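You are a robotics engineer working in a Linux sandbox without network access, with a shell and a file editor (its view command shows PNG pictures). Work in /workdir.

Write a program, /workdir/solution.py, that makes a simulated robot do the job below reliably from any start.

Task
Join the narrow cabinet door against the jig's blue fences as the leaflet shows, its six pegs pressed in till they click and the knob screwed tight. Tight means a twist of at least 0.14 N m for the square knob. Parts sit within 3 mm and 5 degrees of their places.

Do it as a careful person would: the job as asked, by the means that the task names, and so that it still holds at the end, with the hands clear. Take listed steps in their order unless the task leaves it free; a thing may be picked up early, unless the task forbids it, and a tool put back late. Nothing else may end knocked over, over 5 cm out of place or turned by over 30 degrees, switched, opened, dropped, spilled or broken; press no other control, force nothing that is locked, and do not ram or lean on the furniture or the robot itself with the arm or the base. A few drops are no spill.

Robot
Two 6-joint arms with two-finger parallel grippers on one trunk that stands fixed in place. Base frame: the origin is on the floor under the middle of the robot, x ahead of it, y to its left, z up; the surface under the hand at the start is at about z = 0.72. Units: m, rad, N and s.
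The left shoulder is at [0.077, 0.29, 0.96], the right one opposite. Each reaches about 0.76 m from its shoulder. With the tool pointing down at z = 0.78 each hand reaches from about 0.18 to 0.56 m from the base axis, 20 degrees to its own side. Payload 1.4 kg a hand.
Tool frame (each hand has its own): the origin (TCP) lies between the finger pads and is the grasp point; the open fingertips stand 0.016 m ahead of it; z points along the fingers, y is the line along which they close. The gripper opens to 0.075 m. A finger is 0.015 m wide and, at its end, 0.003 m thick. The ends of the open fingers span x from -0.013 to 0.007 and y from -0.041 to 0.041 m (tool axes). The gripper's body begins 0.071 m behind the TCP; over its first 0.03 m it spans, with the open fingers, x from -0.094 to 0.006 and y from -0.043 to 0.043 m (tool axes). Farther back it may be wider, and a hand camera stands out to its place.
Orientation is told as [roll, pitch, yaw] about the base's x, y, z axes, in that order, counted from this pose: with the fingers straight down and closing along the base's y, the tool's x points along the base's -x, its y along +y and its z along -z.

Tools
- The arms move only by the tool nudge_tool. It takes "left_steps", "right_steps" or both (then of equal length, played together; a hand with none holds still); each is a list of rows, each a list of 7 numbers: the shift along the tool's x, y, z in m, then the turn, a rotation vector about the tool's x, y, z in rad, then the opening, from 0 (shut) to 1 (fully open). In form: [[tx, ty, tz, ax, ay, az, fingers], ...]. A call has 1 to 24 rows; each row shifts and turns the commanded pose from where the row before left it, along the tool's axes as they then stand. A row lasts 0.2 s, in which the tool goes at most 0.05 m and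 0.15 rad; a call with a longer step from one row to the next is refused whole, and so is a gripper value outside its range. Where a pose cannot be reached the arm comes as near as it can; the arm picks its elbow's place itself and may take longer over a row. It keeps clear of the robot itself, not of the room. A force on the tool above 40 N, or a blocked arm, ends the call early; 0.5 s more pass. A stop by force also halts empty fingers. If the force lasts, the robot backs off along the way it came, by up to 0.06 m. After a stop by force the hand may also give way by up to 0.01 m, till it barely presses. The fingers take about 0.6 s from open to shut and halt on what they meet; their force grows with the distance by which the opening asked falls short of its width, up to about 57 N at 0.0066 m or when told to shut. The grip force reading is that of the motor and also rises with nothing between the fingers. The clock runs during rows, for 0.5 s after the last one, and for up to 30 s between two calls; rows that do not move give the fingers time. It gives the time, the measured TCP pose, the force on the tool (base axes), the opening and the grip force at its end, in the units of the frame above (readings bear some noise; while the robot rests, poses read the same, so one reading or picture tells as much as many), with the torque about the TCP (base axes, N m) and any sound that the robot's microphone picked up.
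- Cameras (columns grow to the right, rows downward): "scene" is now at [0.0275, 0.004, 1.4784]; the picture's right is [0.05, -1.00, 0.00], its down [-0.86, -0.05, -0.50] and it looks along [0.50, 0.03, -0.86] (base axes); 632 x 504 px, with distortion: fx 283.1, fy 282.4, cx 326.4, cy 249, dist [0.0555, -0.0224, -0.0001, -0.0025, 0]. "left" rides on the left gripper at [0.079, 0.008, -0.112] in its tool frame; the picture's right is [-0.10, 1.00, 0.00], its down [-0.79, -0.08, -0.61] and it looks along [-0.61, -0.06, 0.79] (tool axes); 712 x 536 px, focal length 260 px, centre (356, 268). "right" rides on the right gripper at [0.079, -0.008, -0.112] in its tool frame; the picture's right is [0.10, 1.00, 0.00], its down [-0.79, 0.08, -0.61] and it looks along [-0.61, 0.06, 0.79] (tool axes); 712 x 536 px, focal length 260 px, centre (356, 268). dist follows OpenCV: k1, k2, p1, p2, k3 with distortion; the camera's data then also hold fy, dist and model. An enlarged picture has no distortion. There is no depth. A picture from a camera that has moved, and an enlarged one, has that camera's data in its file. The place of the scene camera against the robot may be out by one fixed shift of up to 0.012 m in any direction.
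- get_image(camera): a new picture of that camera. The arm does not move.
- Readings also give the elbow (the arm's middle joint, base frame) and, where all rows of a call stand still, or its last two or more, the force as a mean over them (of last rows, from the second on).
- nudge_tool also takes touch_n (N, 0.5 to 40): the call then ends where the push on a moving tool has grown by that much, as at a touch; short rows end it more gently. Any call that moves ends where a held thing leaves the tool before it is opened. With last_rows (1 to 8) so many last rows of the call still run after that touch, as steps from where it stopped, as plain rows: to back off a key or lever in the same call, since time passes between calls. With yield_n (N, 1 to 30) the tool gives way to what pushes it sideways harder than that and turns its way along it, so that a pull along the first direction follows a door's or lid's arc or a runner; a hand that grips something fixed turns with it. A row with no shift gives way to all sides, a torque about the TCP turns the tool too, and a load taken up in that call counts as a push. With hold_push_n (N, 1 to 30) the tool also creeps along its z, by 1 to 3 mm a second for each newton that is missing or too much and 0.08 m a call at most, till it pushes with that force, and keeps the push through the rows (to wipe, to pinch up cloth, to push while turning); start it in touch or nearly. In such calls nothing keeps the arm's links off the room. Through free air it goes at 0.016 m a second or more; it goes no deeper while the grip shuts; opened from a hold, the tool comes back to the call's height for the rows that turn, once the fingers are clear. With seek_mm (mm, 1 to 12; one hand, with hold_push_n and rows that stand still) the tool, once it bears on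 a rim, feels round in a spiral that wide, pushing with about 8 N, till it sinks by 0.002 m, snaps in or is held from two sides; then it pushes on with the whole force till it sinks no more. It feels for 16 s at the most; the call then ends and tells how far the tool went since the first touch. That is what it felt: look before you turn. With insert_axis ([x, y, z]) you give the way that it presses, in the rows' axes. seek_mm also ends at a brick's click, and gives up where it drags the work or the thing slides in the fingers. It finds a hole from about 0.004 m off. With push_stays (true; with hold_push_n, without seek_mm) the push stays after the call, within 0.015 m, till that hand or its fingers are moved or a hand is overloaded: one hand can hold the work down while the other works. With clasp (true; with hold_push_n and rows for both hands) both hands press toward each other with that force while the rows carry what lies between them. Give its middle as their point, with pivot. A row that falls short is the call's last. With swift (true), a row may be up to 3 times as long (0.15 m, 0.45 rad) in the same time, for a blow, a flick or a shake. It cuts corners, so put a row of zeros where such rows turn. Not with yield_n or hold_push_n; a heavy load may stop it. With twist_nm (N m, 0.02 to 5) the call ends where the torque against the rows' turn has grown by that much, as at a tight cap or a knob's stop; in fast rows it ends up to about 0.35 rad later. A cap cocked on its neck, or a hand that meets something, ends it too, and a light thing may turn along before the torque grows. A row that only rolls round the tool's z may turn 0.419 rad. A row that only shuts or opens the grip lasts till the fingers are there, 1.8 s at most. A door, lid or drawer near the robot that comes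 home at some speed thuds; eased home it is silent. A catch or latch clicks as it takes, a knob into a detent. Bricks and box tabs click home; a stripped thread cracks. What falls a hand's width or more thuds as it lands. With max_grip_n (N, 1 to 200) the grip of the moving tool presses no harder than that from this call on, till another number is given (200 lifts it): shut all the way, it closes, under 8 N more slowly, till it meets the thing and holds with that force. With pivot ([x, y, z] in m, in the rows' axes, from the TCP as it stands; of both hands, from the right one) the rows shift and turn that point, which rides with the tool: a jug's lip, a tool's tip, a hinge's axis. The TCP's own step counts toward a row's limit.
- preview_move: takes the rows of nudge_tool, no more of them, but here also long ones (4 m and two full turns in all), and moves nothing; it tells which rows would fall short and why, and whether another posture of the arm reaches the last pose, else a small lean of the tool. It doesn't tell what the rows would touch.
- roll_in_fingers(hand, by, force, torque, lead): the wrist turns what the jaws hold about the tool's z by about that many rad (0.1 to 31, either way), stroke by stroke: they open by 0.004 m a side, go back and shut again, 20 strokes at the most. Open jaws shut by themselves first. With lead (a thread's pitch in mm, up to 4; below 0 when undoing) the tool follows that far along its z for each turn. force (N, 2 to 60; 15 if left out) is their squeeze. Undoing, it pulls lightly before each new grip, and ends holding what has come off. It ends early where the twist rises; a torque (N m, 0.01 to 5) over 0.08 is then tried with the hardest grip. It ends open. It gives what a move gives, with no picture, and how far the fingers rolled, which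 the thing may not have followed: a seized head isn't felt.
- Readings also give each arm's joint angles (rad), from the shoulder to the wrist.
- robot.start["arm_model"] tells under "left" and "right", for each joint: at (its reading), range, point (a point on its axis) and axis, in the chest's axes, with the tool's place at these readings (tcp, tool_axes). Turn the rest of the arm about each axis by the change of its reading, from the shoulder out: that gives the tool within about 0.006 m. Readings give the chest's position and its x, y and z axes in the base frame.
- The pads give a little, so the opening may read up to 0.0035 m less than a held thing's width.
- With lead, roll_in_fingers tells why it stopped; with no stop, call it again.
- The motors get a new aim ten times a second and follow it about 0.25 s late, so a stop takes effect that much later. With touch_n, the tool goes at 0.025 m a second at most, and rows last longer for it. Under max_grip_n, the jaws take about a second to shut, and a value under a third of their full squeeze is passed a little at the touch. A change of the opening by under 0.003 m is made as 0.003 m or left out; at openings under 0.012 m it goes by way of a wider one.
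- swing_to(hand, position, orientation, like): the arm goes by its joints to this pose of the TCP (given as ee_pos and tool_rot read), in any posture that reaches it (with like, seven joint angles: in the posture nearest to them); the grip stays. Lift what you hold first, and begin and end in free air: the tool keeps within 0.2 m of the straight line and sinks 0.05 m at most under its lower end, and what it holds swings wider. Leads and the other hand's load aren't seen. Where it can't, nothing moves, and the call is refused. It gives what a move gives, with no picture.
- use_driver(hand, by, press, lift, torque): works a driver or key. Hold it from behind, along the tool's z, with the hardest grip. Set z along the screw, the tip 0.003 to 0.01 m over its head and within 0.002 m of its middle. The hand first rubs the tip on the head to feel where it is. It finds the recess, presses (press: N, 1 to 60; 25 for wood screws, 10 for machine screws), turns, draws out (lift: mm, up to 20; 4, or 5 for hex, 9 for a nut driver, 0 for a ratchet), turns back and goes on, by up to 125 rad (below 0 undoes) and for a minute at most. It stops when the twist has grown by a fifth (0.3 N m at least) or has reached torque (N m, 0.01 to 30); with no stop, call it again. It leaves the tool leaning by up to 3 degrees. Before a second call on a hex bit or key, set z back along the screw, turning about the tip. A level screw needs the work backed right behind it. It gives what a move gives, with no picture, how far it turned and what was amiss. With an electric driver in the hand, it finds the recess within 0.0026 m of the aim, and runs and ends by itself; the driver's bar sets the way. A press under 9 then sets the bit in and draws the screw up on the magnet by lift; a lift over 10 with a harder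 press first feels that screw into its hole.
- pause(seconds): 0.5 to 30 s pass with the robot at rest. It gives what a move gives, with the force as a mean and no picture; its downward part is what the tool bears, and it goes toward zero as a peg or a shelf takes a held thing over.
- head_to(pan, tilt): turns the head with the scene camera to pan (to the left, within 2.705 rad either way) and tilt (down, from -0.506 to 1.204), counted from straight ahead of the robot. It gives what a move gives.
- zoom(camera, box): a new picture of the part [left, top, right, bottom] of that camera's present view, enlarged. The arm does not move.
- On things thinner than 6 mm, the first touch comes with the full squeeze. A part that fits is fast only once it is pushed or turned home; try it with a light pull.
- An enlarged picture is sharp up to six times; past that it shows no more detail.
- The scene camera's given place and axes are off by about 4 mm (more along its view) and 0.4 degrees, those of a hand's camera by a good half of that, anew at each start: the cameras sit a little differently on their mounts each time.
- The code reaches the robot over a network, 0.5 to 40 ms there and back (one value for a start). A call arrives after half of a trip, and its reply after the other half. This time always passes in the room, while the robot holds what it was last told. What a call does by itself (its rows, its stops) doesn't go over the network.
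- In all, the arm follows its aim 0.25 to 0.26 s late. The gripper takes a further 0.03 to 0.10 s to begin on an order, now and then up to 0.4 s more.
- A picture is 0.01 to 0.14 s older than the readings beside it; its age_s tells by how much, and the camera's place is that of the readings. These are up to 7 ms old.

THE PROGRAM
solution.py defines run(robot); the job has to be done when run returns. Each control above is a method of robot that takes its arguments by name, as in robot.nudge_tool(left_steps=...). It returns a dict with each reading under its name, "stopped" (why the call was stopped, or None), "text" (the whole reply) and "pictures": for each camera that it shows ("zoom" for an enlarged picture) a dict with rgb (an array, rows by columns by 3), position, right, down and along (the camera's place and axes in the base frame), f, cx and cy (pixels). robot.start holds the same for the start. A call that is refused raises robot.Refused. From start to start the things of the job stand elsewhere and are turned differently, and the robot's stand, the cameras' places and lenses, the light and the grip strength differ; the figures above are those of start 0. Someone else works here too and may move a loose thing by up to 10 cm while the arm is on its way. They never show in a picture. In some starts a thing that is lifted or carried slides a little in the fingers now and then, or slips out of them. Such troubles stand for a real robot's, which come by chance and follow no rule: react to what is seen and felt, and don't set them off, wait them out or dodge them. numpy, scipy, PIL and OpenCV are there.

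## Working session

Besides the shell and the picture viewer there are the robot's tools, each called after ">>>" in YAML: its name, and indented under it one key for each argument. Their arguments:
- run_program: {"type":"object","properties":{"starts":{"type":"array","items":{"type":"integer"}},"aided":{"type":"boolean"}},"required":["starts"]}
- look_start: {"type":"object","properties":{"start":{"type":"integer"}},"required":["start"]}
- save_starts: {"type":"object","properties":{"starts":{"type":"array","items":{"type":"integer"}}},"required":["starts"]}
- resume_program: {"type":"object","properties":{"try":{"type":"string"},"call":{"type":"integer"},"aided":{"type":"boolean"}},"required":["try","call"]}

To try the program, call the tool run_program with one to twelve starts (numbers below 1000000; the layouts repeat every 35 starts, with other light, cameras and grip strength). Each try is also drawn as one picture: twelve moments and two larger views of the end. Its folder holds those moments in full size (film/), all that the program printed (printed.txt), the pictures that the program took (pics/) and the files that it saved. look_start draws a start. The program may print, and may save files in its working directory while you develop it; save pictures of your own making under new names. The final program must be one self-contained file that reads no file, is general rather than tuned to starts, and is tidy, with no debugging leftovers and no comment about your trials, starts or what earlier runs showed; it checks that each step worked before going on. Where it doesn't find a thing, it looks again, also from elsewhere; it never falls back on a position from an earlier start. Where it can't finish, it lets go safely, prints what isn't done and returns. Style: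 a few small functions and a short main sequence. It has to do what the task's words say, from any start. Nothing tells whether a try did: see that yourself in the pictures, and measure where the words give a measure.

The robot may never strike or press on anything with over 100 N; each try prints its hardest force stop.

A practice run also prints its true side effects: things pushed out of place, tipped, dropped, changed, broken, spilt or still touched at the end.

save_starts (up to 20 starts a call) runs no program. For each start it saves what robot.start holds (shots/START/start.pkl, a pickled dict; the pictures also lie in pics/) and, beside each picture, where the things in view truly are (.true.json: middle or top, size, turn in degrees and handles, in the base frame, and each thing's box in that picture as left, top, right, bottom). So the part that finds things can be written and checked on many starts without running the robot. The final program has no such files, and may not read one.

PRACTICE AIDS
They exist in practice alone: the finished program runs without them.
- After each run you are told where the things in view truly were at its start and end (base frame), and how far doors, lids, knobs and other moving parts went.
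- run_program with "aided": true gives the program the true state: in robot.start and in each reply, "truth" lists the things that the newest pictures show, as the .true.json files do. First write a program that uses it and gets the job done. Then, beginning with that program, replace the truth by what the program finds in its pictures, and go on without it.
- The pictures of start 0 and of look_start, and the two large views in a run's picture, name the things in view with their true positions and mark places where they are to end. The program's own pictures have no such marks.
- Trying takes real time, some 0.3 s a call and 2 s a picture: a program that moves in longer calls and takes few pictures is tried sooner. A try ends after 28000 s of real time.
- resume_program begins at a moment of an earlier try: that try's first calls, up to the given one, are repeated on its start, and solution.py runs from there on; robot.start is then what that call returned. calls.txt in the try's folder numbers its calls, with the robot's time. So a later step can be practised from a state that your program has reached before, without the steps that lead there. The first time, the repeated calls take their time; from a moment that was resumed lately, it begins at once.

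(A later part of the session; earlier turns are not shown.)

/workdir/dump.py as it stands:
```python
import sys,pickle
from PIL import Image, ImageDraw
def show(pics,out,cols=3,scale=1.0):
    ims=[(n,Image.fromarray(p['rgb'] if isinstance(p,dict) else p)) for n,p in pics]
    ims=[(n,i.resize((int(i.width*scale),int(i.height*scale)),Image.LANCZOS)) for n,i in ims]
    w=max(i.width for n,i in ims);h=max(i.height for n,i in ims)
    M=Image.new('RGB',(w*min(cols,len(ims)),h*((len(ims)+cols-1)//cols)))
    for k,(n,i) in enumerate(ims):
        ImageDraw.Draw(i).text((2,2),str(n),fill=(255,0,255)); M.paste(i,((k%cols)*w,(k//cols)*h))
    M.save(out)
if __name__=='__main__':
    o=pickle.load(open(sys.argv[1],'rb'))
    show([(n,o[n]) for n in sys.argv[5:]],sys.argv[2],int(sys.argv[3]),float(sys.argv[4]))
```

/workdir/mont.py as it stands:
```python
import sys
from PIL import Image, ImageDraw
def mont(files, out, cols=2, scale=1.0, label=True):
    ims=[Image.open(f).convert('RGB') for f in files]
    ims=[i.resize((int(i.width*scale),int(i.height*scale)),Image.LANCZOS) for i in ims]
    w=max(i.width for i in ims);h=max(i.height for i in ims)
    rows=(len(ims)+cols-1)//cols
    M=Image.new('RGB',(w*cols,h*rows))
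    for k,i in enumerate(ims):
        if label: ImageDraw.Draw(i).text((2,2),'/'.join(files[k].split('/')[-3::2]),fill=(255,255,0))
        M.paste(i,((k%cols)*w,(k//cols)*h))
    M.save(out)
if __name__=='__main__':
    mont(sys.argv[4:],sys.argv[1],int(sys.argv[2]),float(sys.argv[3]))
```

```bash
cd /workdir && cat src/70_frame.py src/80_pegs.py src/85_knob.py src/89_work.py src/90_main.py
```

```text
# ---------------------------------------------------------------- joining the frame

Slot = namedtuple("Slot", "kind x y yaw short aside")
SLOTS = [Slot("stile", -0.021, -0.165, 0, np.arange(0.016, 0.12, 0.02), 0.004),
         Slot("rail", -0.065, -0.02, 0, (0.028, 0.04, 0.055), 0.011),
         Slot("panel", -0.065, -0.0925, 0, (0.019, 0.03, 0.045), 0.004),
         Slot("rail", -0.065, -0.165, 0, (0.028, 0.04, 0.055), 0.011),
         Slot("panel", -0.065, -0.2375, 0, (0.019, 0.03, 0.045), 0.004),
         Slot("knob rail", -0.065, -0.31, 0, (0.028, 0.04, 0.055), 0.011),
         Slot("stile", -0.109, -0.165, np.pi, (0.028, 0.04), 0.004)]
Face = namedtuple("Face", "reach floor top opening")
FRONTS = {"stile": Face(0.021, 0.005, 0.019, 0.07), "panel": Face(0.029, 0.003, 0.0113, 0.05),
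          "rail": Face(0.0452, 0.003, 0.0114, 0.011)}
SIDES = {"stile": Face(0.165, 0.009, 0.019, 0.013), "panel": Face(0.052, 0.004, 0.0127, 0.013),
         "rail": Face(0.02, 0.009, 0.019, 0.013)}


def home_of(bench, slot):
    return bench.jig.pose @ flat(slot.x, slot.y, BOARD - TABLE, slot.yaw)


def offset(bench, part, slot):
    """How far the part lies beyond and to the left of its place, and by how much it is turned."""
    x, y, _ = apply(inverse(bench.jig.pose), part.place)
    return x - slot.x, y - slot.y, wrap(heading(part.pose) - heading(bench.jig.pose), np.pi)


def touching(face, way, tilt):
    """The hand's pose, from the middle of a part's foot, with the fingers on the face that is pushed this way."""
    axes = tool_axes(0, tilt)
    fingers = hand_points(face.opening)[0][:2 * len(FINGER_POINTS)] @ axes.T
    floor = fingers[:, 2].min() - face.floor
    low = fingers[fingers[:, 2] < floor + face.top]
    contact = low[low @ way > (low @ way).max() - 0.0008].mean(0)
    return pose(-face.reach * way - (contact[0], contact[1], floor), axes)


def come_beside(bench, part, way, travel, aside=0.0):
    """Lowers the fingers next to the part, so far left of its middle. Gives the arm, and its pose at the touch."""
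    face, along = (FRONTS if way[0] else SIDES)[part.kind.split()[-1]], bench.jig.pose[:3, :3] @ way
    holds = np.array([touching(face, np.array(way), tilt * DEG) for tilt in (22, 28, 10, 34, 0, 40, -12, 48)])
    askew, across = wrap(heading(part.pose) - heading(bench.jig.pose), np.pi), aside * np.cross(UP, along)
    tools = pose(part.place + across, bench.jig.pose[:3, :3]) @ holds
    tools = shifted(tools, np.cross(askew * UP, across - face.reach * along))
    arm, best = bench.easiest(lambda arm: strain(bench, arm, shifted(tools, -0.005 * along), face.opening, [])
                              + strain(bench, arm, shifted(tools, (travel + 0.004) * along), face.opening, bench.things)
                              + 0.7 * np.arange(len(holds)))
    touch, planned, arm.opening = tools[best], part.pose, face.opening
    bench.travel(arm, shifted(touch, 0.025 * UP - 0.005 * along))
    find_again(bench, arm, part, 0.0005)
    part.pose = planned
    lower(arm, shifted(touch, -0.005 * along))
    debug("beside", arm.side, round(np.arcsin(-touch[2, 0]) / DEG), arm.miss(touch) * -1000)
    return arm, touch


def push(bench, part, way, travel, more, aside=0.0):
    """Pushes the part this far towards a fence; aiming further by some more gives the force."""
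    along = bench.jig.pose[:3, :3] @ way
    arm, touch = come_beside(bench, part, way, travel, aside)
    for share in np.linspace(0, 1, int(travel / 0.03) + 2)[1:]:
        arm.move(shifted(touch, (share * travel - 0.004) * along), pace=0.12, touch_n=18)
    arm.shift(arm.miss(shifted(touch, (travel + more) * along)), touch_n=16)
    debug("pushed", arm, twist_to(shifted(touch, travel * along), arm.pose))
    part.pose = shifted(part.pose, along * np.clip(-arm.miss(touch) @ along, 0, travel) / (2 if aside else 1))
    back = shifted(arm.pose, -0.006 * along)
    arm.move(back, shifted(back, HOVER * UP - 0.01 * along))


def push_forward(bench, part, slot, more):
    """Pushes the part towards the back fence; a stile that is nearly home, at the end that lags."""
    beyond, _, askew = offset(bench, part, slot)
    one_end = part.kind == "stile" and abs(askew) > 0.003 and -beyond < 0.003 + 0.165 * abs(askew)
    aside = 0.1 * np.sign(askew) if one_end else 0.0
    push(bench, part, (1, 0, 0), max(0.0, aside * askew - beyond), more, aside)


def nudge_aside(bench, part, way):
    """The opening fingers shift the part this far to the left."""
    arm, _ = come_beside(bench, part, (0, np.sign(way), 0), 0.0)
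    planned = part.pose
    find_again(bench, arm, part, 0.0005)
    gap = clearance(arm.pose[None], *hand_points(arm.width), [part])[0]
    debug("nudge", part.kind, arm.side, way * 1000, gap * 1000)
    narrow = arm.opening
    arm.grip(arm.width + 2 * (gap + abs(way)))
    arm.grip(narrow)
    part.pose = shifted(planned, way * bench.jig.pose[:3, 1])
    arm.rise(0.025)


def gap_behind(bench, part, slot):
    """How far the part's worse end is from where it belongs, towards the back fence."""
    beyond, _, askew = offset(bench, part, slot)
    return abs(askew) * SIDES[part.kind.split()[-1]].reach - beyond


def slide_home(bench, part, slot):
    """First sideways into line, then forward into the groove, till the head camera shows it in its place."""
    guided = slot.kind.endswith("rail") or slot.yaw
    for count in range(10):
        bench.inspect(part, sliding(0.004, 0.003 / part.shape.radius))
        beyond, left, _ = offset(bench, part, slot)
        debug("offset", part.kind, beyond * 1000, left * 1000, _ / DEG)
        allowed = min(0.0008 + 0.00025 * count, 0.002)
        if beyond < -0.01 and not (-0.0022 if guided else -0.008) < left < 0.002:
            nudge_aside(bench, part, -left + 0.0005)
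        elif gap_behind(bench, part, slot) > allowed + 0.0004:
            push_forward(bench, part, slot, min(0.0035 + 0.0015 * count, 0.009))
        elif left < -allowed and not guided:
            nudge_aside(bench, part, -left + 0.0015)
        else:
            return
    raise Trouble(f"the {part.kind} does not go home")


def square_up(bench):
    """Brings the closed frame back against the fences: forward by its front stile, sideways by the stile that lags."""
    bench.play, stiles = DOOR_PLAY, [(bench.joined[k], SLOTS[k]) for k in (0, len(SLOTS) - 1)]
    for count in range(10):
        bench.inspect(stiles[1][0], sliding(0.002, 0.008))
        lefts = [offset(bench, *stile)[1] for stile in stiles]
        debug("offset", "door", gap_behind(bench, *stiles[1]) * 1000, np.multiply(lefts, 1000), offset(bench, *stiles[1])[2] / DEG)
        allowed, more = min(0.0012 + 0.0002 * count, 0.0022), min(0.006 + 0.002 * count, 0.014)
        if gap_behind(bench, *stiles[1]) > allowed:
            push_forward(bench, *stiles[1], more)
        elif min(lefts) < -allowed:
            push(bench, stiles[np.argmin(lefts)][0], (0, 1, 0), -min(lefts), more + 0.002)
        else:
            return
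    raise Trouble("the door does not stay at the fences")


def lined_up(bench, slot):
    """The part that already lies on the board in front of this slot, if any."""
    for part in bench.loose:
        beyond, left, askew = offset(bench, part, slot)
        facing = slot.kind != "stile" or np.cos(heading(part.pose) - heading(home_of(bench, slot))) > 0
        on_board = lies_flat(part.pose) and abs(part.place[2] - BOARD) < 0.003
        in_line = abs(askew) < 0.1 and -slot.short[-1] - 0.01 < beyond < 0.003 and -0.015 < left < 0.004
        if part.kind == slot.kind and facing and on_board and in_line:
            return part
    return None


def join(bench, slot):
    """Lays the part on the board a little short of its place, and slides it home."""
    home, part = home_of(bench, slot), lined_up(bench, slot)
    if part is None:
        flips = (0,) if slot.kind == "stile" else (0, np.pi)
        goals = [shifted(home, bench.jig.pose[:3, :3] @ (-short, -slot.aside, 0)) @ flat(0, 0, 0, flip)
                 for short in slot.short for flip in flips]
        arm, goal = Route(bench, slot.kind, goals, 20 * np.repeat(slot.short, len(flips))).fetch()
        part = arm.held
        put_down(bench, arm, goal)
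    slide_home(bench, part, slot)
    bench.fasten(part, home)

# ---------------------------------------------------------------- the pegs

HOLES = [(x, y) for y in (-0.31, -0.165, -0.02) for x in (-0.03, -0.1)]
PEG_TIP = np.array([0, 0, -0.017])


def bring_over(bench, arm, goal, part, spot, tip):
    """Brings the held thing's tip to just above a spot of the part. Gives the spot, and the tip in the tool's frame."""
    above = pose(apply(part.pose, spot) + 0.005 * UP - tip, goal[:3, :3])
    bench.travel(arm, shifted(above @ arm.hold, 0.018 * UP))
    bench.look(arm, part, sliding(0.001, 0.003))
    check_hold(arm)
    point = apply(inverse(arm.hold), tip)
    lower(arm, pose(apply(part.pose, spot) + 0.005 * UP - tip, goal[:3, :3]) @ arm.hold, point)
    if not bench.look(arm, part, sliding(0.0007, 0.002), apply(part.pose, spot) + np.outer((0, 0.015), UP)):
        raise Trouble(f"the {part.kind} is not where it was")
    return apply(part.pose, spot), point


def fit_in(bench, kind, part, spot, tip, depth, force):
    """Fetches a thing and lets its tip down past the spot; where it bears on the rim, it tries again close by."""
    goals = [flat(*apply(part.pose, spot) - tip - (depth + 0.002) * UP, k * 15 * DEG) for k in range(24)]
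    arm, goal = Route(bench, kind, goals).fetch()
    for aside in (0, 0.002, -0.002, 0, 0.0038, -0.0038):
        rim, point = bring_over(bench, arm, goal, part, spot, tip)
        aim = rim + aside * np.cross(UP, arm.pose[:3, 1])
        if aside:
            arm.creep(aim + 0.003 * UP, point, force)
        arm.creep(aim - depth * UP, point, force)
        debug("depth", kind, round(np.arcsin(-arm.pose[2, 0]) / DEG), aside, (rim - arm.bearing(point)) * 1000, arm.force)
        if rim[2] - arm.bearing(point)[2] > 0.003 or arm.clicked:
            arm.origin = None
            return arm
        arm.ease()
    raise Trouble(f"the {kind} does not go into its place")


def hover_over(bench, peg, stile, mouth):
    """Brings a hand over the peg in this hole, to where it sees its height. Gives the arm and the grip."""
    seated = pose(apply(stile.pose, mouth) + 0.005 * UP)
    grips = [grip for grip in grips_of(Thing("peg", seated)) if -0.1 < -grip.hold[2, 0] < 0.72]
    costs = [grip.cost for grip in grips]
    arm, best = bench.easiest(lambda arm: strains(bench, arm, peg, grips, seated[None])[:, 0] + costs)
    peg.pose = shifted(seated, 0.004 * UP)
    hover(bench, arm, peg, grips[best])
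    return arm, grips[best]


def peg_height(bench, arm, peg, stile, mouth):
    """How far the head of the peg in this hole stands off the stile."""
    for guess, lean, enough in ((0.001, 0.01, 0.62), (0.005, 0.05, 0.62), (0.008, 0.08, 0.62), (0.0, 0.01, 0.5)):
        peg.pose = pose(apply(stile.pose, mouth) + (0.005 + guess) * UP)
        root = spread(0.0004 + 0.012 * lean, 0.0004 + 0.012 * lean, 0.0025, lean, lean, 0)
        if bench.look(arm, peg, root, apply(peg.pose, peg.shape.points)) > enough:
            debug("proud", (peg.place[2] - 0.005 - DOOR_TOP) * 1000, np.arccos(peg.pose[2, 2]) / DEG)
            return peg.place[2] - 0.005 - DOOR_TOP
    raise Trouble("the peg is not in its hole")


def press(arm, stile, mouth, force):
    """Presses the held peg down its hole and lets go."""
    if not arm.clicked:
        arm.grip(0.0, max_grip_n=200)
        arm.creep(apply(stile.pose, mouth) - 0.03 * UP, apply(inverse(arm.hold), PEG_TIP), force)
    debug("clicked", arm.clicked, arm.force)
    arm.ease()
    let_go(arm)


def set_peg(bench, hole):
    """Presses a peg into the hole till it clicks. A hand that lies far over only starts it, and takes it anew."""
    square_up(bench)
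    seat = bench.jig.pose @ flat(*hole, DOOR_TOP - TABLE + 0.005)
    stile, mouth = min(((part, mouth) for part in bench.joined for mouth in part.shape.holes),
                       key=lambda pair: norm(apply(pair[0].pose, pair[1]) - seat[:3, 3]))
    if not any(arm.clicked for arm in bench.arms):
        bench.any("peg")
    peg = next((peg for peg in bench.loose if norm(peg.place - seat[:3, 3]) < 0.009 and peg.pose[2, 2] > 0.9), None)
    for count in range(6):
        if any(arm.clicked for arm in bench.arms):
            break
        if peg is None:
            arm = fit_in(bench, "peg", stile, mouth, PEG_TIP, 0.006, 7)
            peg, force = arm.held, 31 if -0.25 < -arm.pose[2, 0] < 0.68 else 10
        else:
            (arm, grip), force = hover_over(bench, peg, stile, mouth), 31
            if peg_height(bench, arm, peg, stile, mouth) < 0.0005 and count > 3:
                break
            peg.pose = pose(peg.place)
            close_on(bench, arm, peg, grip)
        press(arm, stile, mouth, force)
    else:
        raise Trouble("the peg does not go home")
    peg = peg or Thing("peg", seat)
    peg.pose = pose(apply(stile.pose, mouth) + 0.005 * UP)
    bench.fasten(peg, seat)

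# ---------------------------------------------------------------- the knob

STUD_FOOT, STUD_TOP = np.array([0, 0, 0.019]), np.array([0, 0, 0.031])
STEP = 15 * DEG
SEATING, FIRM = 0.12, 0.3


def about(place, angle):
    """A clockwise turn about the upright through this place."""
    return flat(*place, -angle) @ pose(-place)


def sweep(bench, arm, knob, tool):
    """Through how many steps the hand can turn the knob from this pose on, and at what strain."""
    tools = np.array([about(knob.place, k * STEP) @ tool for k in range(12)])
    elbows = arm.solve(shifted(tools, (HOVER + 0.01) * UP))[0][:, 2]
    costs = np.where(elbows > BENT_ELBOW, strain(bench, arm, tools, 0.055, [knob]), np.inf)
    count = int(np.argmax(np.r_[costs, np.inf] > 7)) - 1
    return count, costs[:count + 1].mean() + bench.wariness(arm, tool) if count > 0 else np.inf


def best_stroke(bench, knob):
    """The arm, grip and number of steps of the longest easy turn."""
    grips = [grip._replace(opening=0.055) for grip in grips_of(knob) if grip.square and grip.hold[2, 0] <= 1e-6]
    options = []
    for arm, grip in itertools.product(bench.arms, grips):
        steps, cost = sweep(bench, arm, knob, knob.pose @ grip.hold)
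        merit = min(steps, 7) + 0.2 * steps - 0.3 * cost + 3 * grip.hold[2, 0] + (arm is bench.active)
        options.append((merit, arm, grip, steps))
    return max(options, key=lambda option: option[0])[1:]


def knob_height(bench, arm, knob, rail):
    """How far the knob's foot stands off the door."""
    knob.pose = flat(*rail.place[:2], knob.place[2], heading(knob.pose))
    if bench.look(arm, knob, spread(0.002, 0.002, 0.002, 0.01, 0.01, 0.1), apply(knob.pose, knob.shape.points)) < 0.45:
        raise Trouble("the knob is not on its stud")
    return knob.place[2] - DOOR_TOP


def set_knob(bench, rail):
    """Fetches the knob and lets it down over the stud."""
    arm = fit_in(bench, "knob", rail, STUD_TOP, np.zeros(3), 0.012, 4)
    knob = arm.held
    knob.pose = flat(*apply(rail.pose, STUD_FOOT) + 0.0045 * UP, heading(arm.pose @ inverse(arm.hold)))
    arm.ease()
    let_go(arm)
    return knob


def stroke(bench, knob, rail, firm):
    """Takes the knob and turns it once, keeping the door at the fences. Tells whether the twist stopped it."""
    arm, grip, steps = best_stroke(bench, knob)
    if steps < 1:
        raise Trouble("no hand can turn the knob")
    hover(bench, arm, knob, grip)
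    knob_height(bench, arm, knob, rail)
    close_on(bench, arm, knob, grip)
    angle, pace, twist = (min(20 * DEG, steps * STEP), 0.13, FIRM) if firm else (steps * STEP, 0.4, SEATING)
    start, back = arm.pose, (rail.home[:3, 3] - rail.place + (0.001 * firm, 0, 0)).clip(-0.005, 0.005) * (1, 1, 0)
    arm.move(*[shifted(about(knob.place, share * angle) @ start, share * back) for share in np.linspace(0, 1, 9)[1:]],
             pace=pace, twist_nm=twist)
    resisted = "torque" in arm.stopped
    knob.pose = about(knob.place, heading(start) - heading(arm.pose)) @ knob.pose
    debug("turned", arm.side, firm, round(wrap(heading(start) - heading(arm.pose)) / DEG), "z", (knob.place[2] - DOOR_TOP) * 1000, back * 1000, resisted)
    let_go(arm)
    return resisted


def screw_knob(bench):
    """Runs the knob down its stud; once it seats, slow strokes tighten it."""
    square_up(bench)
    rail, knob, careful = bench.joined[5], bench.any("knob"), 0
    if knob.pose[2, 2] < 0.95 or norm(knob.place - apply(rail.pose, STUD_FOOT + 0.002 * UP)) > 0.01:
        knob = set_knob(bench, rail)
    for _ in range(70):
        resisted = stroke(bench, knob, rail, careful > 0)
        if resisted and careful and knob_height(bench, bench.active, knob, rail) < 0.0015:
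            return bench.fasten(knob, flat(*apply(rail.home, STUD_FOOT), heading(knob.pose)))
        careful = 2 if resisted else max(0, careful - 1)
    raise Trouble("the knob does not get tight")

# ---------------------------------------------------------------- the job

STEPS = [slot.kind for slot in SLOTS] + ["peg"] * len(HOLES) + ["knob"]


def empty_hands(bench):
    """Puts back what a hand still holds, or else lets it down where it is."""
    for arm in bench.arms:
        if arm.held and arm.origin is not None:
            with contextlib.suppress(Trouble, bench.robot.Refused):
                put_down(bench, arm, arm.origin)
        if arm.held and arm.origin is not None:
            down = straight(arm.pose, shifted(arm.pose, (TABLE - arm.pose[2, 3]) * UP))
            arm.follow(arm.solve(down, arm.q)[0], 0.1, touch_n=6)
        if arm.held:
            let_go(arm)


def go_on(bench):
    """Joins the next part in the leaflet's order."""
    done = len(bench.joined)
    if done < len(SLOTS):
        join(bench, SLOTS[done])
    elif done < len(SLOTS) + len(HOLES):
        set_peg(bench, HOLES[done - len(SLOTS)])
    else:
        screw_knob(bench)


def attempt(bench, step):
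    """Does a step; after a mishap it looks at the table anew and tries again, less bound to the easiest way."""
    for count in range(12):
        try:
            if count:
                empty_hands(bench)
                bench.survey(by_head=count % 3 > 0)
            bench.whim = 2.0 * np.clip(count - 1, 0, 6)
            return step(bench)
        except (Trouble, bench.robot.Refused, ValueError, IndexError, cv2.error) as trouble:
            debug("trouble")
            reason = trouble
            if bench.active:
                bench.mishaps.append((bench.active, bench.active.pose))
    raise Trouble(reason)


def calibrate(bench):
    for arm in bench.arms:
        bench.calibrate(arm)


def withdraw(bench):
    """Leaves both hands empty and away from the table."""
    for step in (empty_hands, lambda _: bench.use(None)):
        with contextlib.suppress(Trouble, bench.robot.Refused):
            step(bench)

def run(robot):
    try:
        bench = Bench(robot)
    except (Trouble, robot.Refused) as trouble:
        print(f"Nothing is done: {trouble}.")
        return
    try:
        attempt(bench, calibrate)
        while len(bench.joined) < len(STEPS):
            attempt(bench, go_on)
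        attempt(bench, square_up)
    except Trouble as trouble:
        undone = ", ".join(STEPS[len(bench.joined):]) or "the last check against the fences"
        print(f"Stopped, because {trouble}. Not done: {undone}.")
    withdraw(bench)
```

```bash
cd /workdir && cat lg.sh sm.sh; cat exp/util.py; W=200 ./lg.sh 050_start165 1380 1600 | head -80
```

```text
#!/bin/bash
# lg.sh RUN [from-call] [to-call] : compact log
awk -v a=${2:-0} -v b=${3:-99999} '{n=substr($1,2)+0} /^\[/{on=(n>=a&&n<=b)} on' runs/$1/log.txt | grep -v '^ *[~^]*$' | sed -E 's/ +/ /g; s/\[ /[/g; s/ \]/]/g' | cut -c1-${W:-150}
#!/bin/bash
# sm.sh NNN [starts] : events per start
r=$1; shift
for d in $(if [ $# -gt 0 ]; then for s in $@; do echo runs/${r}_start$s; done; else ls -dv runs/${r}_*; fi); do
 echo "== $(basename $d) $(grep -h missing $d/log.txt | head -1 | grep -o "missing \[[^]]*\]" | grep -v '\[\]')"
 grep -v "^ " $d/log.txt | grep "DONE\|TROUBLE\|left the tool\|thud\|FINAL\|crack\|passed its limit" | sed -E "s/^\[([0-9]+)\] DONE ([0-9]+).*/<\2>/; s/.*left the tool.*/SLIP/; s/.*heard: thud.*/thud/; s/^\[([0-9]+)\] TROUBLE ([a-z_]+) < ([a-z_]+).* [A-Za-z]+\((.*)\)/\1:\2<\3 \4/; s/.*passed its limit at ([0-9]+) N.*/FORCE\1/" | tr '\n' ' ' | sed -E 's/(<[0-9]+> )+(<[0-9]+>)/\2/g' | cut -c1-${W:-700}; echo
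done

import pickle,time,traceback,sys
np.set_printoptions(precision=2,suppress=True,linewidth=200)
def overlay(fit,k=0):
    pic=fit.pictures[k]; im=pic.rgb.copy(); u=fit.project(pic,fit.visible())[0]
    for w in u: cv2.circle(im,(int(w[0]*16),int(w[1]*16)),10,(255,0,0),-1,cv2.LINE_AA,4)
    return im
COUNT=[0]; LOG=[]; CALLS=[0]
def save(name,im):
    COUNT[0]+=1; cv2.imwrite(f'o{COUNT[0]:03d}_{name}.jpg',im[...,::-1]); return COUNT[0]
def mm(t): return np.r_[t[:3]*1000,t[3:]/DEG].round(1)
def log(*a):
    s=f'[{CALLS[0]}] '+' '.join(f'{x:.3f}' if isinstance(x,float) else str(x) for x in a)
    with open('log.txt','a') as f: f.write(s+'\n')
def debug(what,*a):
    if what=='look':
        fit,arm,focus=a; n=save('look',np.hstack([overlay(fit,k) for k in range(len(fit.pictures))])); P=fit.poses()
        log(f'o{n} look',arm.side,f'{fit.overall:.2f}','arm',mm(twist_to(fit.starts[0],P[0])),*([focus.kind,f'{fit.matches[0]:.2f}',mm(twist_to(fit.starts[1],P[1]))[[0,1,5]]] if focus else []))
    elif what=='inspect':
        fit,part=a; n=save('inspect',overlay(fit)); log(f'o{n} inspect',part.kind,f'{fit.matches[0]:.2f} {fit.overall:.2f}',mm(twist_to(fit.starts[0],fit.poses()[0]))[:3])
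    elif what=='press':
        arm,miss=a; log('  press',(miss*1000).round(1),'flex',((arm.bearing((0,0,0))-arm.pose[:3,3])*1000).round(1),arm.force,arm.reply.get('heard',''))
    elif what=='hold':
        fit,arm,thing=a; n=save('hold',overlay(fit)); log(f'o{n} hold',thing.kind,f'{fit.matches[0]:.2f} w{arm.width*1000:.1f}',mm(twist_to(fit.starts[1],fit.poses()[1])))
    elif what=='grasp':
        arm,thing,target=a; log('grasp',arm.side,thing.kind,thing.place.round(3),'tilt',round(np.arcsin(-target[2,0])/DEG),'miss',mm(twist_to(target,arm.pose)),arm.force)
    elif what=='put':
        arm,thing,goal=a; log('put',arm.side,thing.kind,goal[:3,3].round(3),'miss',mm(twist_to(goal,arm.pose@inverse(arm.hold))),arm.force)
    elif what=='peg':
        view,peg,seen=a; f=Fit([view.picture],view.camera,np.eye(4),FIXED,[(seen,FIXED)]); n=save('peg',overlay(f)); log(f'o{n} peg {seen.match:.2f}',mm(twist_to(peg.pose,seen.pose)))
    elif what=='shift':
        arm,by,before,step=a; log('  shift',(by*1000).round(1),'err',((arm.pose-before)[:3,3]*1000-by*1000).round(1),'dq',(step[:3]*1000).round(0),'q3 %.2f'%arm.q[2],arm.force)
    elif what=='trouble': log('TROUBLE',' < '.join(f.name for f in traceback.extract_tb(sys.exc_info()[2])[::-1]),repr(sys.exc_info()[1]))
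    elif what=='fallen': log('fallen',a[1][0][1].kind,[(round(float(s),2),round(float(t.match),2),round(np.arccos(min(1,t.pose[2,2]))/DEG)) for s,t in sorted(a[1],key=lambda o:-o[0])[:3]])
    elif what=='found':
        b,view=a; im=view.picture.rgb.copy()
        for t in b.loose:
            f=Fit([view.picture],view.camera,np.eye(4),FIXED,[(t,FIXED)])
            for w in f.project(view.picture,f.visible())[0]: cv2.circle(im,(int(w[0]*16),int(w[1]*16)),10,(255,0,0),-1,cv2.LINE_AA,4)
        n=save('found',im); log(f'o{n} found, missing',b.missing(),[(t.kind,round(float(t.match),2),round(np.arccos(min(1,t.pose[2,2]))/DEG)) for t in b.loose if t.kind!='peg' and (t.match<.86 or not lies_flat(t.pose))])
        th=lambda t:(t.kind,t.pose)
        pickle.dump(dict(png=cv2.imencode('.png',view.picture.rgb)[1],f=view.picture.f,centre=view.picture.centre,call=CALLS[0],camera=view.camera,jig=b.jig.pose,leaflet=b.leaflet.pose,loose=list(map(th,b.loose)),joined=list(map(th,b.joined)),lost=list(map(th,b.lost))),open(f'found{n:03d}.pkl','wb'))
    elif what=='pushed': log('pushed',mm(a[1]),a[0].force)
    else: log(what,*a)
REC=[]
_send=Arm.send
def _rec(self,commands,**o):
    q0,c0=self.q,self.command; r=_send(self,commands,**o)
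    REC.append(dict(call=CALLS[0],side=self.side,q0=q0,c0=c0,commands=np.array(commands),q=self.q,c=self.command,lead=self.lead,read=self.read,pose=self.pose,o=o,reply={k:v for k,v in self.reply.items() if k!='pictures'},by=sys._getframe(2).f_code.co_name))
    return r
Arm.send=_rec
def dump(): pickle.dump(REC,open('rec.pkl','wb'))
class Counted:
    def __init__(s,r): s.r=r; s.start=r.start; s.Refused=r.Refused
    def __getattr__(s,n):
        f=getattr(s.r,n)
        def g(**k):
            CALLS[0]+=1; r=f(**k)
            extra=[l for l in r['text'].split('\n') if l and not l.startswith(('left_','right_','left joints','right joints','time','chest','head','stops so'))] if n in('nudge_tool','roll_in_fingers','pause','swing_to') else []
            if extra: log('   >',' | '.join(extra)[:400])
            return r
        return g
def checkpoint(b,name):
    b.use(None)
    th=lambda t:(t.kind,t.pose)
    d=dict(start={k:v for k,v in b.robot.start.items() if k!='truth'},jig=b.jig.pose,leaflet=b.leaflet.pose,head=b.head,scene=b.robot.get_image(camera='scene')['pictures']['scene'],front=b.front,left=b.left,loose=list(map(th,b.loose)),joined=list(map(th,b.joined)),
      active=b.arms.index(b.active) if b.active else None,arms=[{k:getattr(a,k) for k in 'errors covariance q opening read command mount width force taut'.split()} for a in b.arms],calls=0)
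    d['calls']=CALLS[0]; pickle.dump(d,open(f'cp_{name}.pkl','wb')); log('CHECKPOINT',name)
def restore(robot,path):
    d=pickle.load(open(path,'rb')); r=Counted(robot); r.start=d['start']; CALLS[0]=d['calls']
    b=Bench.__new__(Bench); b.robot=r; b.arms=[Arm(r,'left'),Arm(r,'right')]
    for a,s in zip(b.arms,d['arms']): a.__dict__.update(s)
    b.jig,b.leaflet=Thing('jig',d['jig']),Thing('leaflet',d['leaflet']); b.scene=Picture(d['scene']); b.head,b.front,b.left=d['head'],d['front'],d['left']
    b.loose,b.joined=[Thing(*t) for t in d['loose']],[Thing(*t) for t in d['joined']]; b.active=None if d['active'] is None else b.arms[d['active']]
    b.lost=[]; b.mishaps=[]
    for t,h in zip(b.joined,[home_of(b,s) for s in SLOTS]+[b.jig.pose@flat(*h,DOOR_TOP-TABLE+.005) for h in HOLES]): t.home=h
    b.focus=None; b.whim=0.0; b.play=DOOR_PLAY if len(b.joined)>=7 else FIXED; b.furnish(); return b
def bare_arms(robot,n):
    now=robot.start; r=Counted(robot); r.start=pickle.load(open(f'/workdir/shots/{n}/start.pkl','rb')); arms=[Arm(r,'left'),Arm(r,'right')]
    for a in arms: a.note(now); a.command=a.read; a.opening=a.width
    return arms

def stages(b,t0,last=14):
    while len(b.joined)<last:
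        attempt(b,go_on); k=len(b.joined); log('DONE',k-1,round(time.time()-t0))
        if k in (7,13): checkpoint(b,str(k))
    if last==14: attempt(b,square_up)
    b.use(None); log('FINAL',[(np.array(offset(b,p,s))*(1000,1000,1/DEG)).round(1).tolist() for p,s in zip(b.joined,SLOTS)])
    print('done')
def inject(chance,kinds,seed):
    """fake slips for practice"""
    rng=np.random.default_rng(seed); follow=Arm.follow
    def fake(self,path,pace,**o):
        if self.held and self.held.kind in kinds and sys._getframe(1).f_code.co_name=='travel' and len(path)>25 and rng.random()<chance:
            k=int(len(path)*rng.uniform(.15,.9)); follow(self,path[:k],pace,**o)
            log('INJECT',self.held.kind,(self.pose@inverse(self.hold))[:3,3].round(3))
            self.grip(self.width+.012); self.grip(0.0); self.swing(self.read); self.lose()
        return follow(self,path,pace,**o)
    Arm.follow=fake
[1381] o183 inspect stile 0.93 0.88 [-0.2 -0. 0.1]
[1381] offset door 0.496 [-0.93 -0.33] -0.012
[1381] plan knob left 19.863 19.730
[1384] o184 look left 0.87 arm [0.7 -1.2 0.2 0.1 -0.1 -0.1] knob 0.82 [-0.8 0.8 -0.8]
[1386] press [2. -0.2 -3.9] flex [0. 0. 0.] [-3.9 -0.4 0.5] 
[1387] press [1.6 -0.1 -1.8] flex [0. 0. 0.] [0. -0.2 0.1] 
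[1388] press [1.9 -0.2 2.5] flex [0.1 0. 0.1] [-2. -0.8 1.1] 
[1389] press [1.9 -0.2 2.4] flex [0. 0. 0.] [-1.7 -0.2 -0.2] 
[1390] press [1.9 -0.1 2.6] flex [0. 0. 0.] [-0.3 0.2 0.4] 
[1391] press [1.8 -0.1 2.5] flex [0.1 0. 0.1] [0. -0.5 1.2] 
[1392] press [-2.1 -0.5 -2.] flex [0.4 0. 0.4] [-3.3 -0.8 1.8] 
[1393] press [-1.9 -0.4 -1.7] flex [0.1 0. 0.1] [-2.8 -0.4 1.2] 
[1394] press [-1. -0.1 -0.6] flex [0. 0. 0.] [1.1 -0.3 -0.5] 
[1394] grasp left knob [0.73 0.34 0.72] tilt 45 miss [1. 0.1 0.6 -0.1 0.1 -0.] [1.1 -0.3 -0.5]
[1398] o185 hold knob 0.90 w29.4 [-2.6 0. 2.5 -0.4 -0.7 -0.2]
[1399] > stopped in row 7 (left hand): the held thing left the tool; the commanded pose is now the measured one
[1400] TROUBLE lose < send < _rec < play < follow < travel < bring_over < fit_in < set_knob < screw_knob < go_on < attempt Trouble('the knob has slipped out of the fingers')
[1408] fallen knob [(1.23, 0.56, 84), (1.23, 0.57, 84), (1.08, 0.47, 8)]
[1408] o186 found, missing [] [('knob', 0.56, 84)]
[1409] o187 inspect stile 0.94 0.88 [-0.2 -0. 0.1]
[1409] offset door 0.478 [-0.87 -0.28] -0.003
[1409] plan knob left 2.836 1.430
[1411] o188 look left 0.77 arm [-0.3 -0.8 0.5 0.1 -0. 0.2] knob 0.31 [0.4 0.6 1.3]
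[1411] TROUBLE find_again < pick < fetch < fit_in < set_knob < screw_knob < go_on < attempt Trouble('the knob is not where it was')
[1419] fallen knob [(1.18, 0.58, 84), (1.12, 0.48, 162), (1.07, 0.44, 173)]
[1419] o189 found, missing [] [('knob', 0.58, 84)]
[1420] o190 inspect stile 0.94 0.88 [-0.2 -0. 0.1]
[1420] offset door 0.474 [-0.87 -0.29] -0.004
[1420] plan knob left 10.889 8.957
[1422] o191 look left 0.74 arm [-1. -0.2 0.7 0.2 -0. 0.1] knob 0.23 [0.2 0.7 -2.4]
[1422] TROUBLE find_again < pick < fetch < fit_in < set_knob < screw_knob < go_on < attempt Trouble('the knob is not where it was')
[1431] o192 inspect stile 0.93 0.89 [-0.2 -0.1 0.1]
[1431] offset door 0.473 [-0.86 -0.33] -0.002
[1433] o193 look left 0.89 arm [0.3 -0.5 -1.3 0.1 0. 0.1]
[1439] fallen knob [(1.11, 0.46, 85), (1.1, 0.47, 86), (0.97, 0.3, 0)]
[1439] o194 found, missing ['knob'] []
[1441] o195 look left 0.89 arm [0.6 0.7 -0. 0. -0.1 0.2]
[1447] fallen knob [(1.15, 0.54, 83), (1.15, 0.54, 83), (1.15, 0.54, 83)]
[1447] o196 found, missing ['knob'] []
[1449] o197 look left 0.90 arm [0.8 0.7 -0.7 0.1 0.1 0.]
[1455] fallen knob [(1.29, 0.55, 85), (1.25, 0.54, 85), (1.22, 0.47, 88)]
[1455] o198 found, missing [] [('knob', 0.55, 85)]
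[1455] plan knob left 18.758 15.762
[1458] o199 look left 0.77 arm [-0.6 0.3 0.9 0.1 -0.1 0.1] knob 0.27 [0.3 -0.2 1.9]
[1458] TROUBLE find_again < pick < fetch < fit_in < set_knob < screw_knob < go_on < attempt Trouble('the knob is not where it was')
[1466] fallen knob [(1.31, 0.59, 88), (1.3, 0.59, 87), (1.3, 0.59, 88)]
[1466] o200 found, missing [] [('knob', 0.59, 88)]
[1467] o201 inspect stile 0.94 0.88 [-0.2 -0. 0.1]
[1467] offset door 0.471 [-0.87 -0.29] -0.003
[1467] plan knob left 26.292 24.229
[1469] o202 look left 0.79 arm [-0.5 -0. 0.6 0.1 -0.1 0.1] knob 0.38 [-0.1 1.2 -1.9]
[1469] TROUBLE find_again < pick < fetch < fit_in < set_knob < screw_knob < go_on < attempt Trouble('the knob is not where it was')
[1477] fallen knob [(1.32, 0.6, 87), (1.32, 0.6, 87), (1.28, 0.59, 84)]
[1477] o203 found, missing [] [('knob', 0.6, 87)]
[1478] o204 inspect stile 0.93 0.88 [-0.2 -0.1 0.1]
[1478] offset door 0.474 [-0.87 -0.34] -0.003
[1478] plan knob left 34.279 26.431
[1480] o205 look left 0.73 arm [-0.7 -1.3 0.8 0.1 -0. -0.] knob 0.27 [-0.9 0.9 -0.4]
[1480] TROUBLE find_again < pick < fetch < fit_in < set_knob < screw_knob < go_on < attempt Trouble('the knob is not where it was')
[1489] o206 inspect stile 0.94 0.88 [-0.2 -0.1 0.1]
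[1489] offset door 0.472 [-0.87 -0.28] -0.003
[1491] o207 look left 0.87 arm [-0. -0.3 -0.1 0. 0. 0.1]
[1497] fallen knob [(1.23, 0.5, 88), (1.22, 0.49, 86), (1.21, 0.54, 85)]
[1497] o208 found, missing [] [('knob', 0.5, 88)]
[1497] plan knob left 41.281 34.914
[1500] o209 look left 0.75 arm [-0.5 0.3 0.6 0.1 0. 0.1] knob 0.31 [-0.7 1.6 -1.3]
[1500] TROUBLE find_again < pick < fetch < fit_in < set_knob < screw_knob < go_on < attempt Trouble('the knob is not where it was')
[1508] fallen knob [(1.32, 0.61, 87), (1.31, 0.6, 87), (1.2, 0.59, 84)]
[1508] o210 found, missing [] [('knob', 0.61, 87)]
[1509] o211 inspect stile 0.94 0.88 [-0.2 -0.1 0.1]
[1509] offset door 0.466 [-0.86 -0.27] -0.001
[1509] plan knob left 47.969 39.101
[1511] o212 look left 0.73 arm [-0.9 -1.2 0. 0. -0. 0.] knob 0.36 [-1.4 0.4 3.2]
[1511] TROUBLE find_again < pick < fetch < fit_in < set_knob < screw_knob < go_on < attempt Trouble('the knob is not where it was')
[1519] fallen knob [(1.31, 0.59, 87), (1.26, 0.57, 84), (1.25, 0.57, 84)]
[1519] o213 found, missing [] [('knob', 0.59, 87)]
[1520] o214 inspect stile 0.94 0.88 [-0.2 -0. 0.1]
[1520] offset door 0.470 [-0.87 -0.28] -0.003
[1520] plan knob left 47.400 45.142
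[1522] o215 look left 0.74 arm [-0.7 -1.5 0.6 0. 0. -0.] knob 0.25 [-0.4 1. -2.2]
```

```bash
cd /workdir && ls runs/050_start165 | tail -40; cat runs/050_start165/printed.txt | tail -30 | cut -c1-250
```

```text
o194_found.jpg
o195_look.jpg
o196_found.jpg
o197_look.jpg
o198_found.jpg
o199_look.jpg
o200_found.jpg
o201_inspect.jpg
o202_look.jpg
o203_found.jpg
o204_inspect.jpg
o205_look.jpg
o206_inspect.jpg
o207_look.jpg
o208_found.jpg
o209_look.jpg
o210_found.jpg
o211_inspect.jpg
o212_look.jpg
o213_found.jpg
o214_inspect.jpg
o215_look.jpg
o216_inspect.jpg
o217_look.jpg
o218_found.jpg
o219_look.jpg
o220_found.jpg
o221_look.jpg
o222_found.jpg
o223_look.jpg
o224_found.jpg
o225_inspect.jpg
o226_look.jpg
o227_found.jpg
o228_inspect.jpg
o229_look.jpg
pics
printed.txt
rec.pkl
solution.py
FAILED Trouble(Trouble('the knob is not where it was'))
```

```bash
cd /workdir && python - <<'E'
import cv2,numpy as np
d='runs/050_start165/'
for n in ('o188_look','o191_look','o198_found','o186_found'):
    print(n,cv2.imread(d+n+'.jpg').shape)
E
python mont.py tmp/a.png 2 1.0 runs/050_start165/o188_look.jpg runs/050_start165/o191_look.jpg runs/050_start165/o199_look.jpg runs/050_start165/o205_look.jpg; ls runs/050_start165/film
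```

```text
o188_look (536, 712, 3)
o191_look (536, 712, 3)
o198_found (1024, 2010, 3)
o186_found (902, 1889, 3)
00_0s.png
01_56s.png
02_118s.png
03_188s.png
04_303s.png
05_473s.png
06_708s.png
07_876s.png
08_1085s.png
09_1338s.png
10_1675s.png
11_2027s.png
```

View /workdir/tmp/a.png

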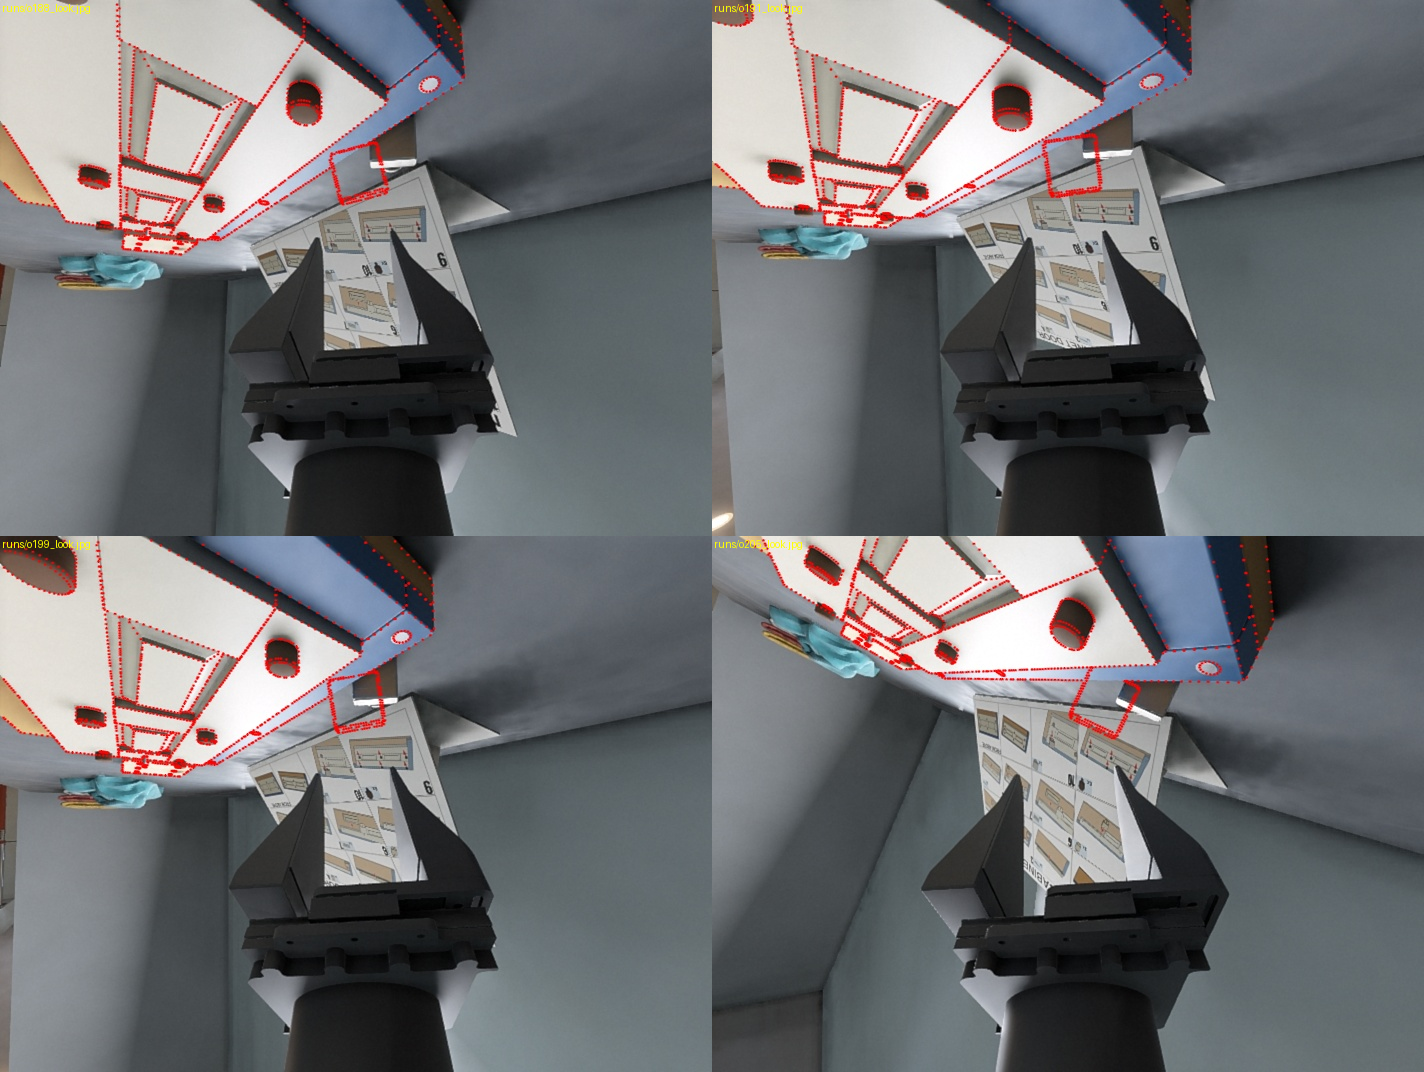

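```bash
cd /workdir && cat mk_real.py | head -40; python - <<'E'
exec(open('dev.py').read())
exec(open('mk_real.py').read().split('if __name__')[0]) if False else None
E
cat dev.py; cat t_fall.py | head -60
```

```text
"""layouts from head mosaics"""
from dev import *
L={}; ims=[]
def load_found(f):
    d=pickle.load(open(f,'rb')); T=d['camera']
    return d,Picture(dict(rgb=cv2.imdecode(d['png'],1),f=d['f'],cx=d['centre'][0],cy=d['centre'][1],position=T[:3,3],right=T[:3,0],down=T[:3,1],along=T[:3,2]))
if __name__=='__main__':
  for st in range(35):
    b=Bench.__new__(Bench); b.arms=[]; b.joined=[]; b.lost=[]; b.loose=[]
    if st<12:
        o=pickle.load(open(f'runs/004_start{st}/out.pkl','rb'))
        pic=mosaic([r['pictures']['zoom'] for r in o[1:]]); ov=Overview(pic,pic.told,[TRUNK]); b.jig=ov.find_jig(); b.leaflet=ov.find_leaflet(b.jig); cam=ov.camera
    else:
        d,pic=load_found(glob.glob(f'runs/04[23]_start{st}/found001.pkl')[0]); cam=d['camera']
        b.jig,b.leaflet=Thing('jig',d['jig']),Thing('leaflet',d['leaflet'])
    ov=Overview(pic,cam,[TRUNK]); left=b.left=ov.table_edge(apply(b.jig.pose,(-.05,.05,0)),(0,1,0))[1]
    b.find_loose(b.overview(pic,cam,[TRUNK]))
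    print(b.missing() or '',end='')
    if st==11: b.loose.append(Thing('stile',flat(.19,.03,TABLE,np.pi)))
    L[st]=dict(jig=b.jig.pose,leaflet=b.leaflet.pose,loose=[(t.kind,t.pose) for t in b.loose],left=left,png=cv2.imencode('.jpg',pic.rgb,[1,95])[1],f=pic.f,centre=pic.centre,camera=cam)
    print(st,b.missing() or '','%.3f'%(left-b.jig.place[1]),end=' ; ')
  pickle.dump(L,open('layouts.pkl','wb'))
import glob,pickle,sys,time,os
import numpy as np
np.set_printoptions(precision=2,suppress=True,linewidth=200)
for f in sorted(glob.glob('/workdir/src/[0-8]*.py')): exec(compile(open(f).read(),f,'exec'))
from dump import show
def overlay(fit,k=0):
    pic=fit.pictures[k]; im=pic.rgb.copy(); u=fit.project(pic,fit.visible())[0]
    for w in u: cv2.circle(im,(int(w[0]*16),int(w[1]*16)),12,(255,0,0),-1,cv2.LINE_AA,4)
    return im
KIND={'door stile':('stile',90),'door rail':('rail',90),'knob rail':('knob rail',90),'raised panel':('panel',90),'square knob':('knob',0),'peg holder':('holder',90)}
def from_truth(truth):
    out=[]
    for t in truth:
        if t['name'] in KIND:
            k,a=KIND[t['name']]; out.append(Thing(k,flat(*t['centre'][:2],round(t['foot_top_z'][0],3),(t['yaw']+a)*DEG)))
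    return out
def read_pose(r,h): return pose(r[h+'_ee_pos'],Rotation.from_euler('xyz',r[h+'_tool_rot']).as_matrix()@FINGERS_DOWN)
def draw(pic,cam,things,im=None,col=(255,0,0)):
    im=pic.rgb.copy() if im is None else im
    for t in things:
        f=Fit([pic],cam,np.eye(4),FIXED,[(t,FIXED)]); u=f.project(pic,f.visible())[0]
        for w in u: cv2.circle(im,(int(w[0]*16),int(w[1]*16)),10,col,-1,cv2.LINE_AA,4)
        c=pic.pixels(cam,t.place); cv2.putText(im,f'{t.kind} {t.match:.2f}',(int(c[0]),int(c[1])),0,0.45,(255,255,0),1)
    return im
def debug(*a): pass
import json
from PIL import Image
def load(p):
    d=json.load(open(p+'.json')); d['rgb']=np.array(Image.open(p+'.png').convert('RGB')); return Picture(d)
def load_raw(p):
    d=json.load(open(p+'.json')); d['rgb']=np.array(Image.open(p+'.png').convert('RGB')); return d
def surveys(run):
    """all head mosaics of a run"""
    fs=sorted(glob.glob(f'/workdir/runs/{run}/pics/*.png'),key=lambda f:int(os.path.basename(f).split('_')[0])); out=[]
    for i,f in enumerate(fs):
        if f.endswith('scene.png') and len(fs)>i+6 and all(g.endswith('zoom.png') for g in fs[i+1:i+7]): out.append(mosaic([load_raw(g[:-4]) for g in fs[i+1:i+7]]))
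    return out
def mosaic_at(run,last):
    fs=[glob.glob(f'/workdir/runs/{run}/pics/{k:03d}_zoom.png')[0][:-4] for k in range(last-5,last+1)]
    return mosaic([load_raw(f) for f in fs])
def crop(im,pic,cam,place,r=110,scale=2):
    c=pic.pixels(cam,place).astype(int); p=np.pad(im,((r,r),(r,r),(0,0))); return cv2.resize(p[c[1]:c[1]+2*r,c[0]:c[0]+2*r],None,fx=scale,fy=scale,interpolation=cv2.INTER_CUBIC)
exec(open('dev.py').read())
def debug(w,*a):
    if w=='fallen': print('  ',[(round(float(s),2),round(float(t.match),2),round(np.arccos(min(1,t.pose[2,2]))/DEG),t.place.round(3).tolist()) for s,t in sorted(a[1],key=lambda o:-o[0])[:4]])
ims=[]
for run,last,n,kind,near in (('023_start0',228,2,'rail',(.49,.2)),('041_start2',492,6,'stile',(.42,0.01))):
    if run.startswith('023'): 
        print(open(f'runs/{run}/log.txt').read().count('JOINED'))
    pic=mosaic_at(run,last); ov=Overview(pic,pic.told,[TRUNK]); jig=ov.find_jig(); lf=ov.find_leaflet(jig); ov=Overview(pic,ov.camera,[TRUNK,lf])
    class B: pass
    b=B(); b.jig=jig
    known=[jig]+[Thing(s.kind,home_of(b,s)) for s in SLOTS[:n]]
    print([(t.kind,round(float(t.match),2)) for t in ov.find_parts(['stile']*2+['rail']*2+['knob rail']+['panel']*2+['holder','knob'],known)])
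    t0=time.time(); t=ov.find_fallen(kind,np.array(near),known); print(time.time()-t0)
    ims.append(crop(draw(pic,ov.camera,known+[t]),pic,ov.camera,t.place,300,1))
cv2.imwrite('/tmp/m.png',np.hstack(ims)[...,::-1])
```

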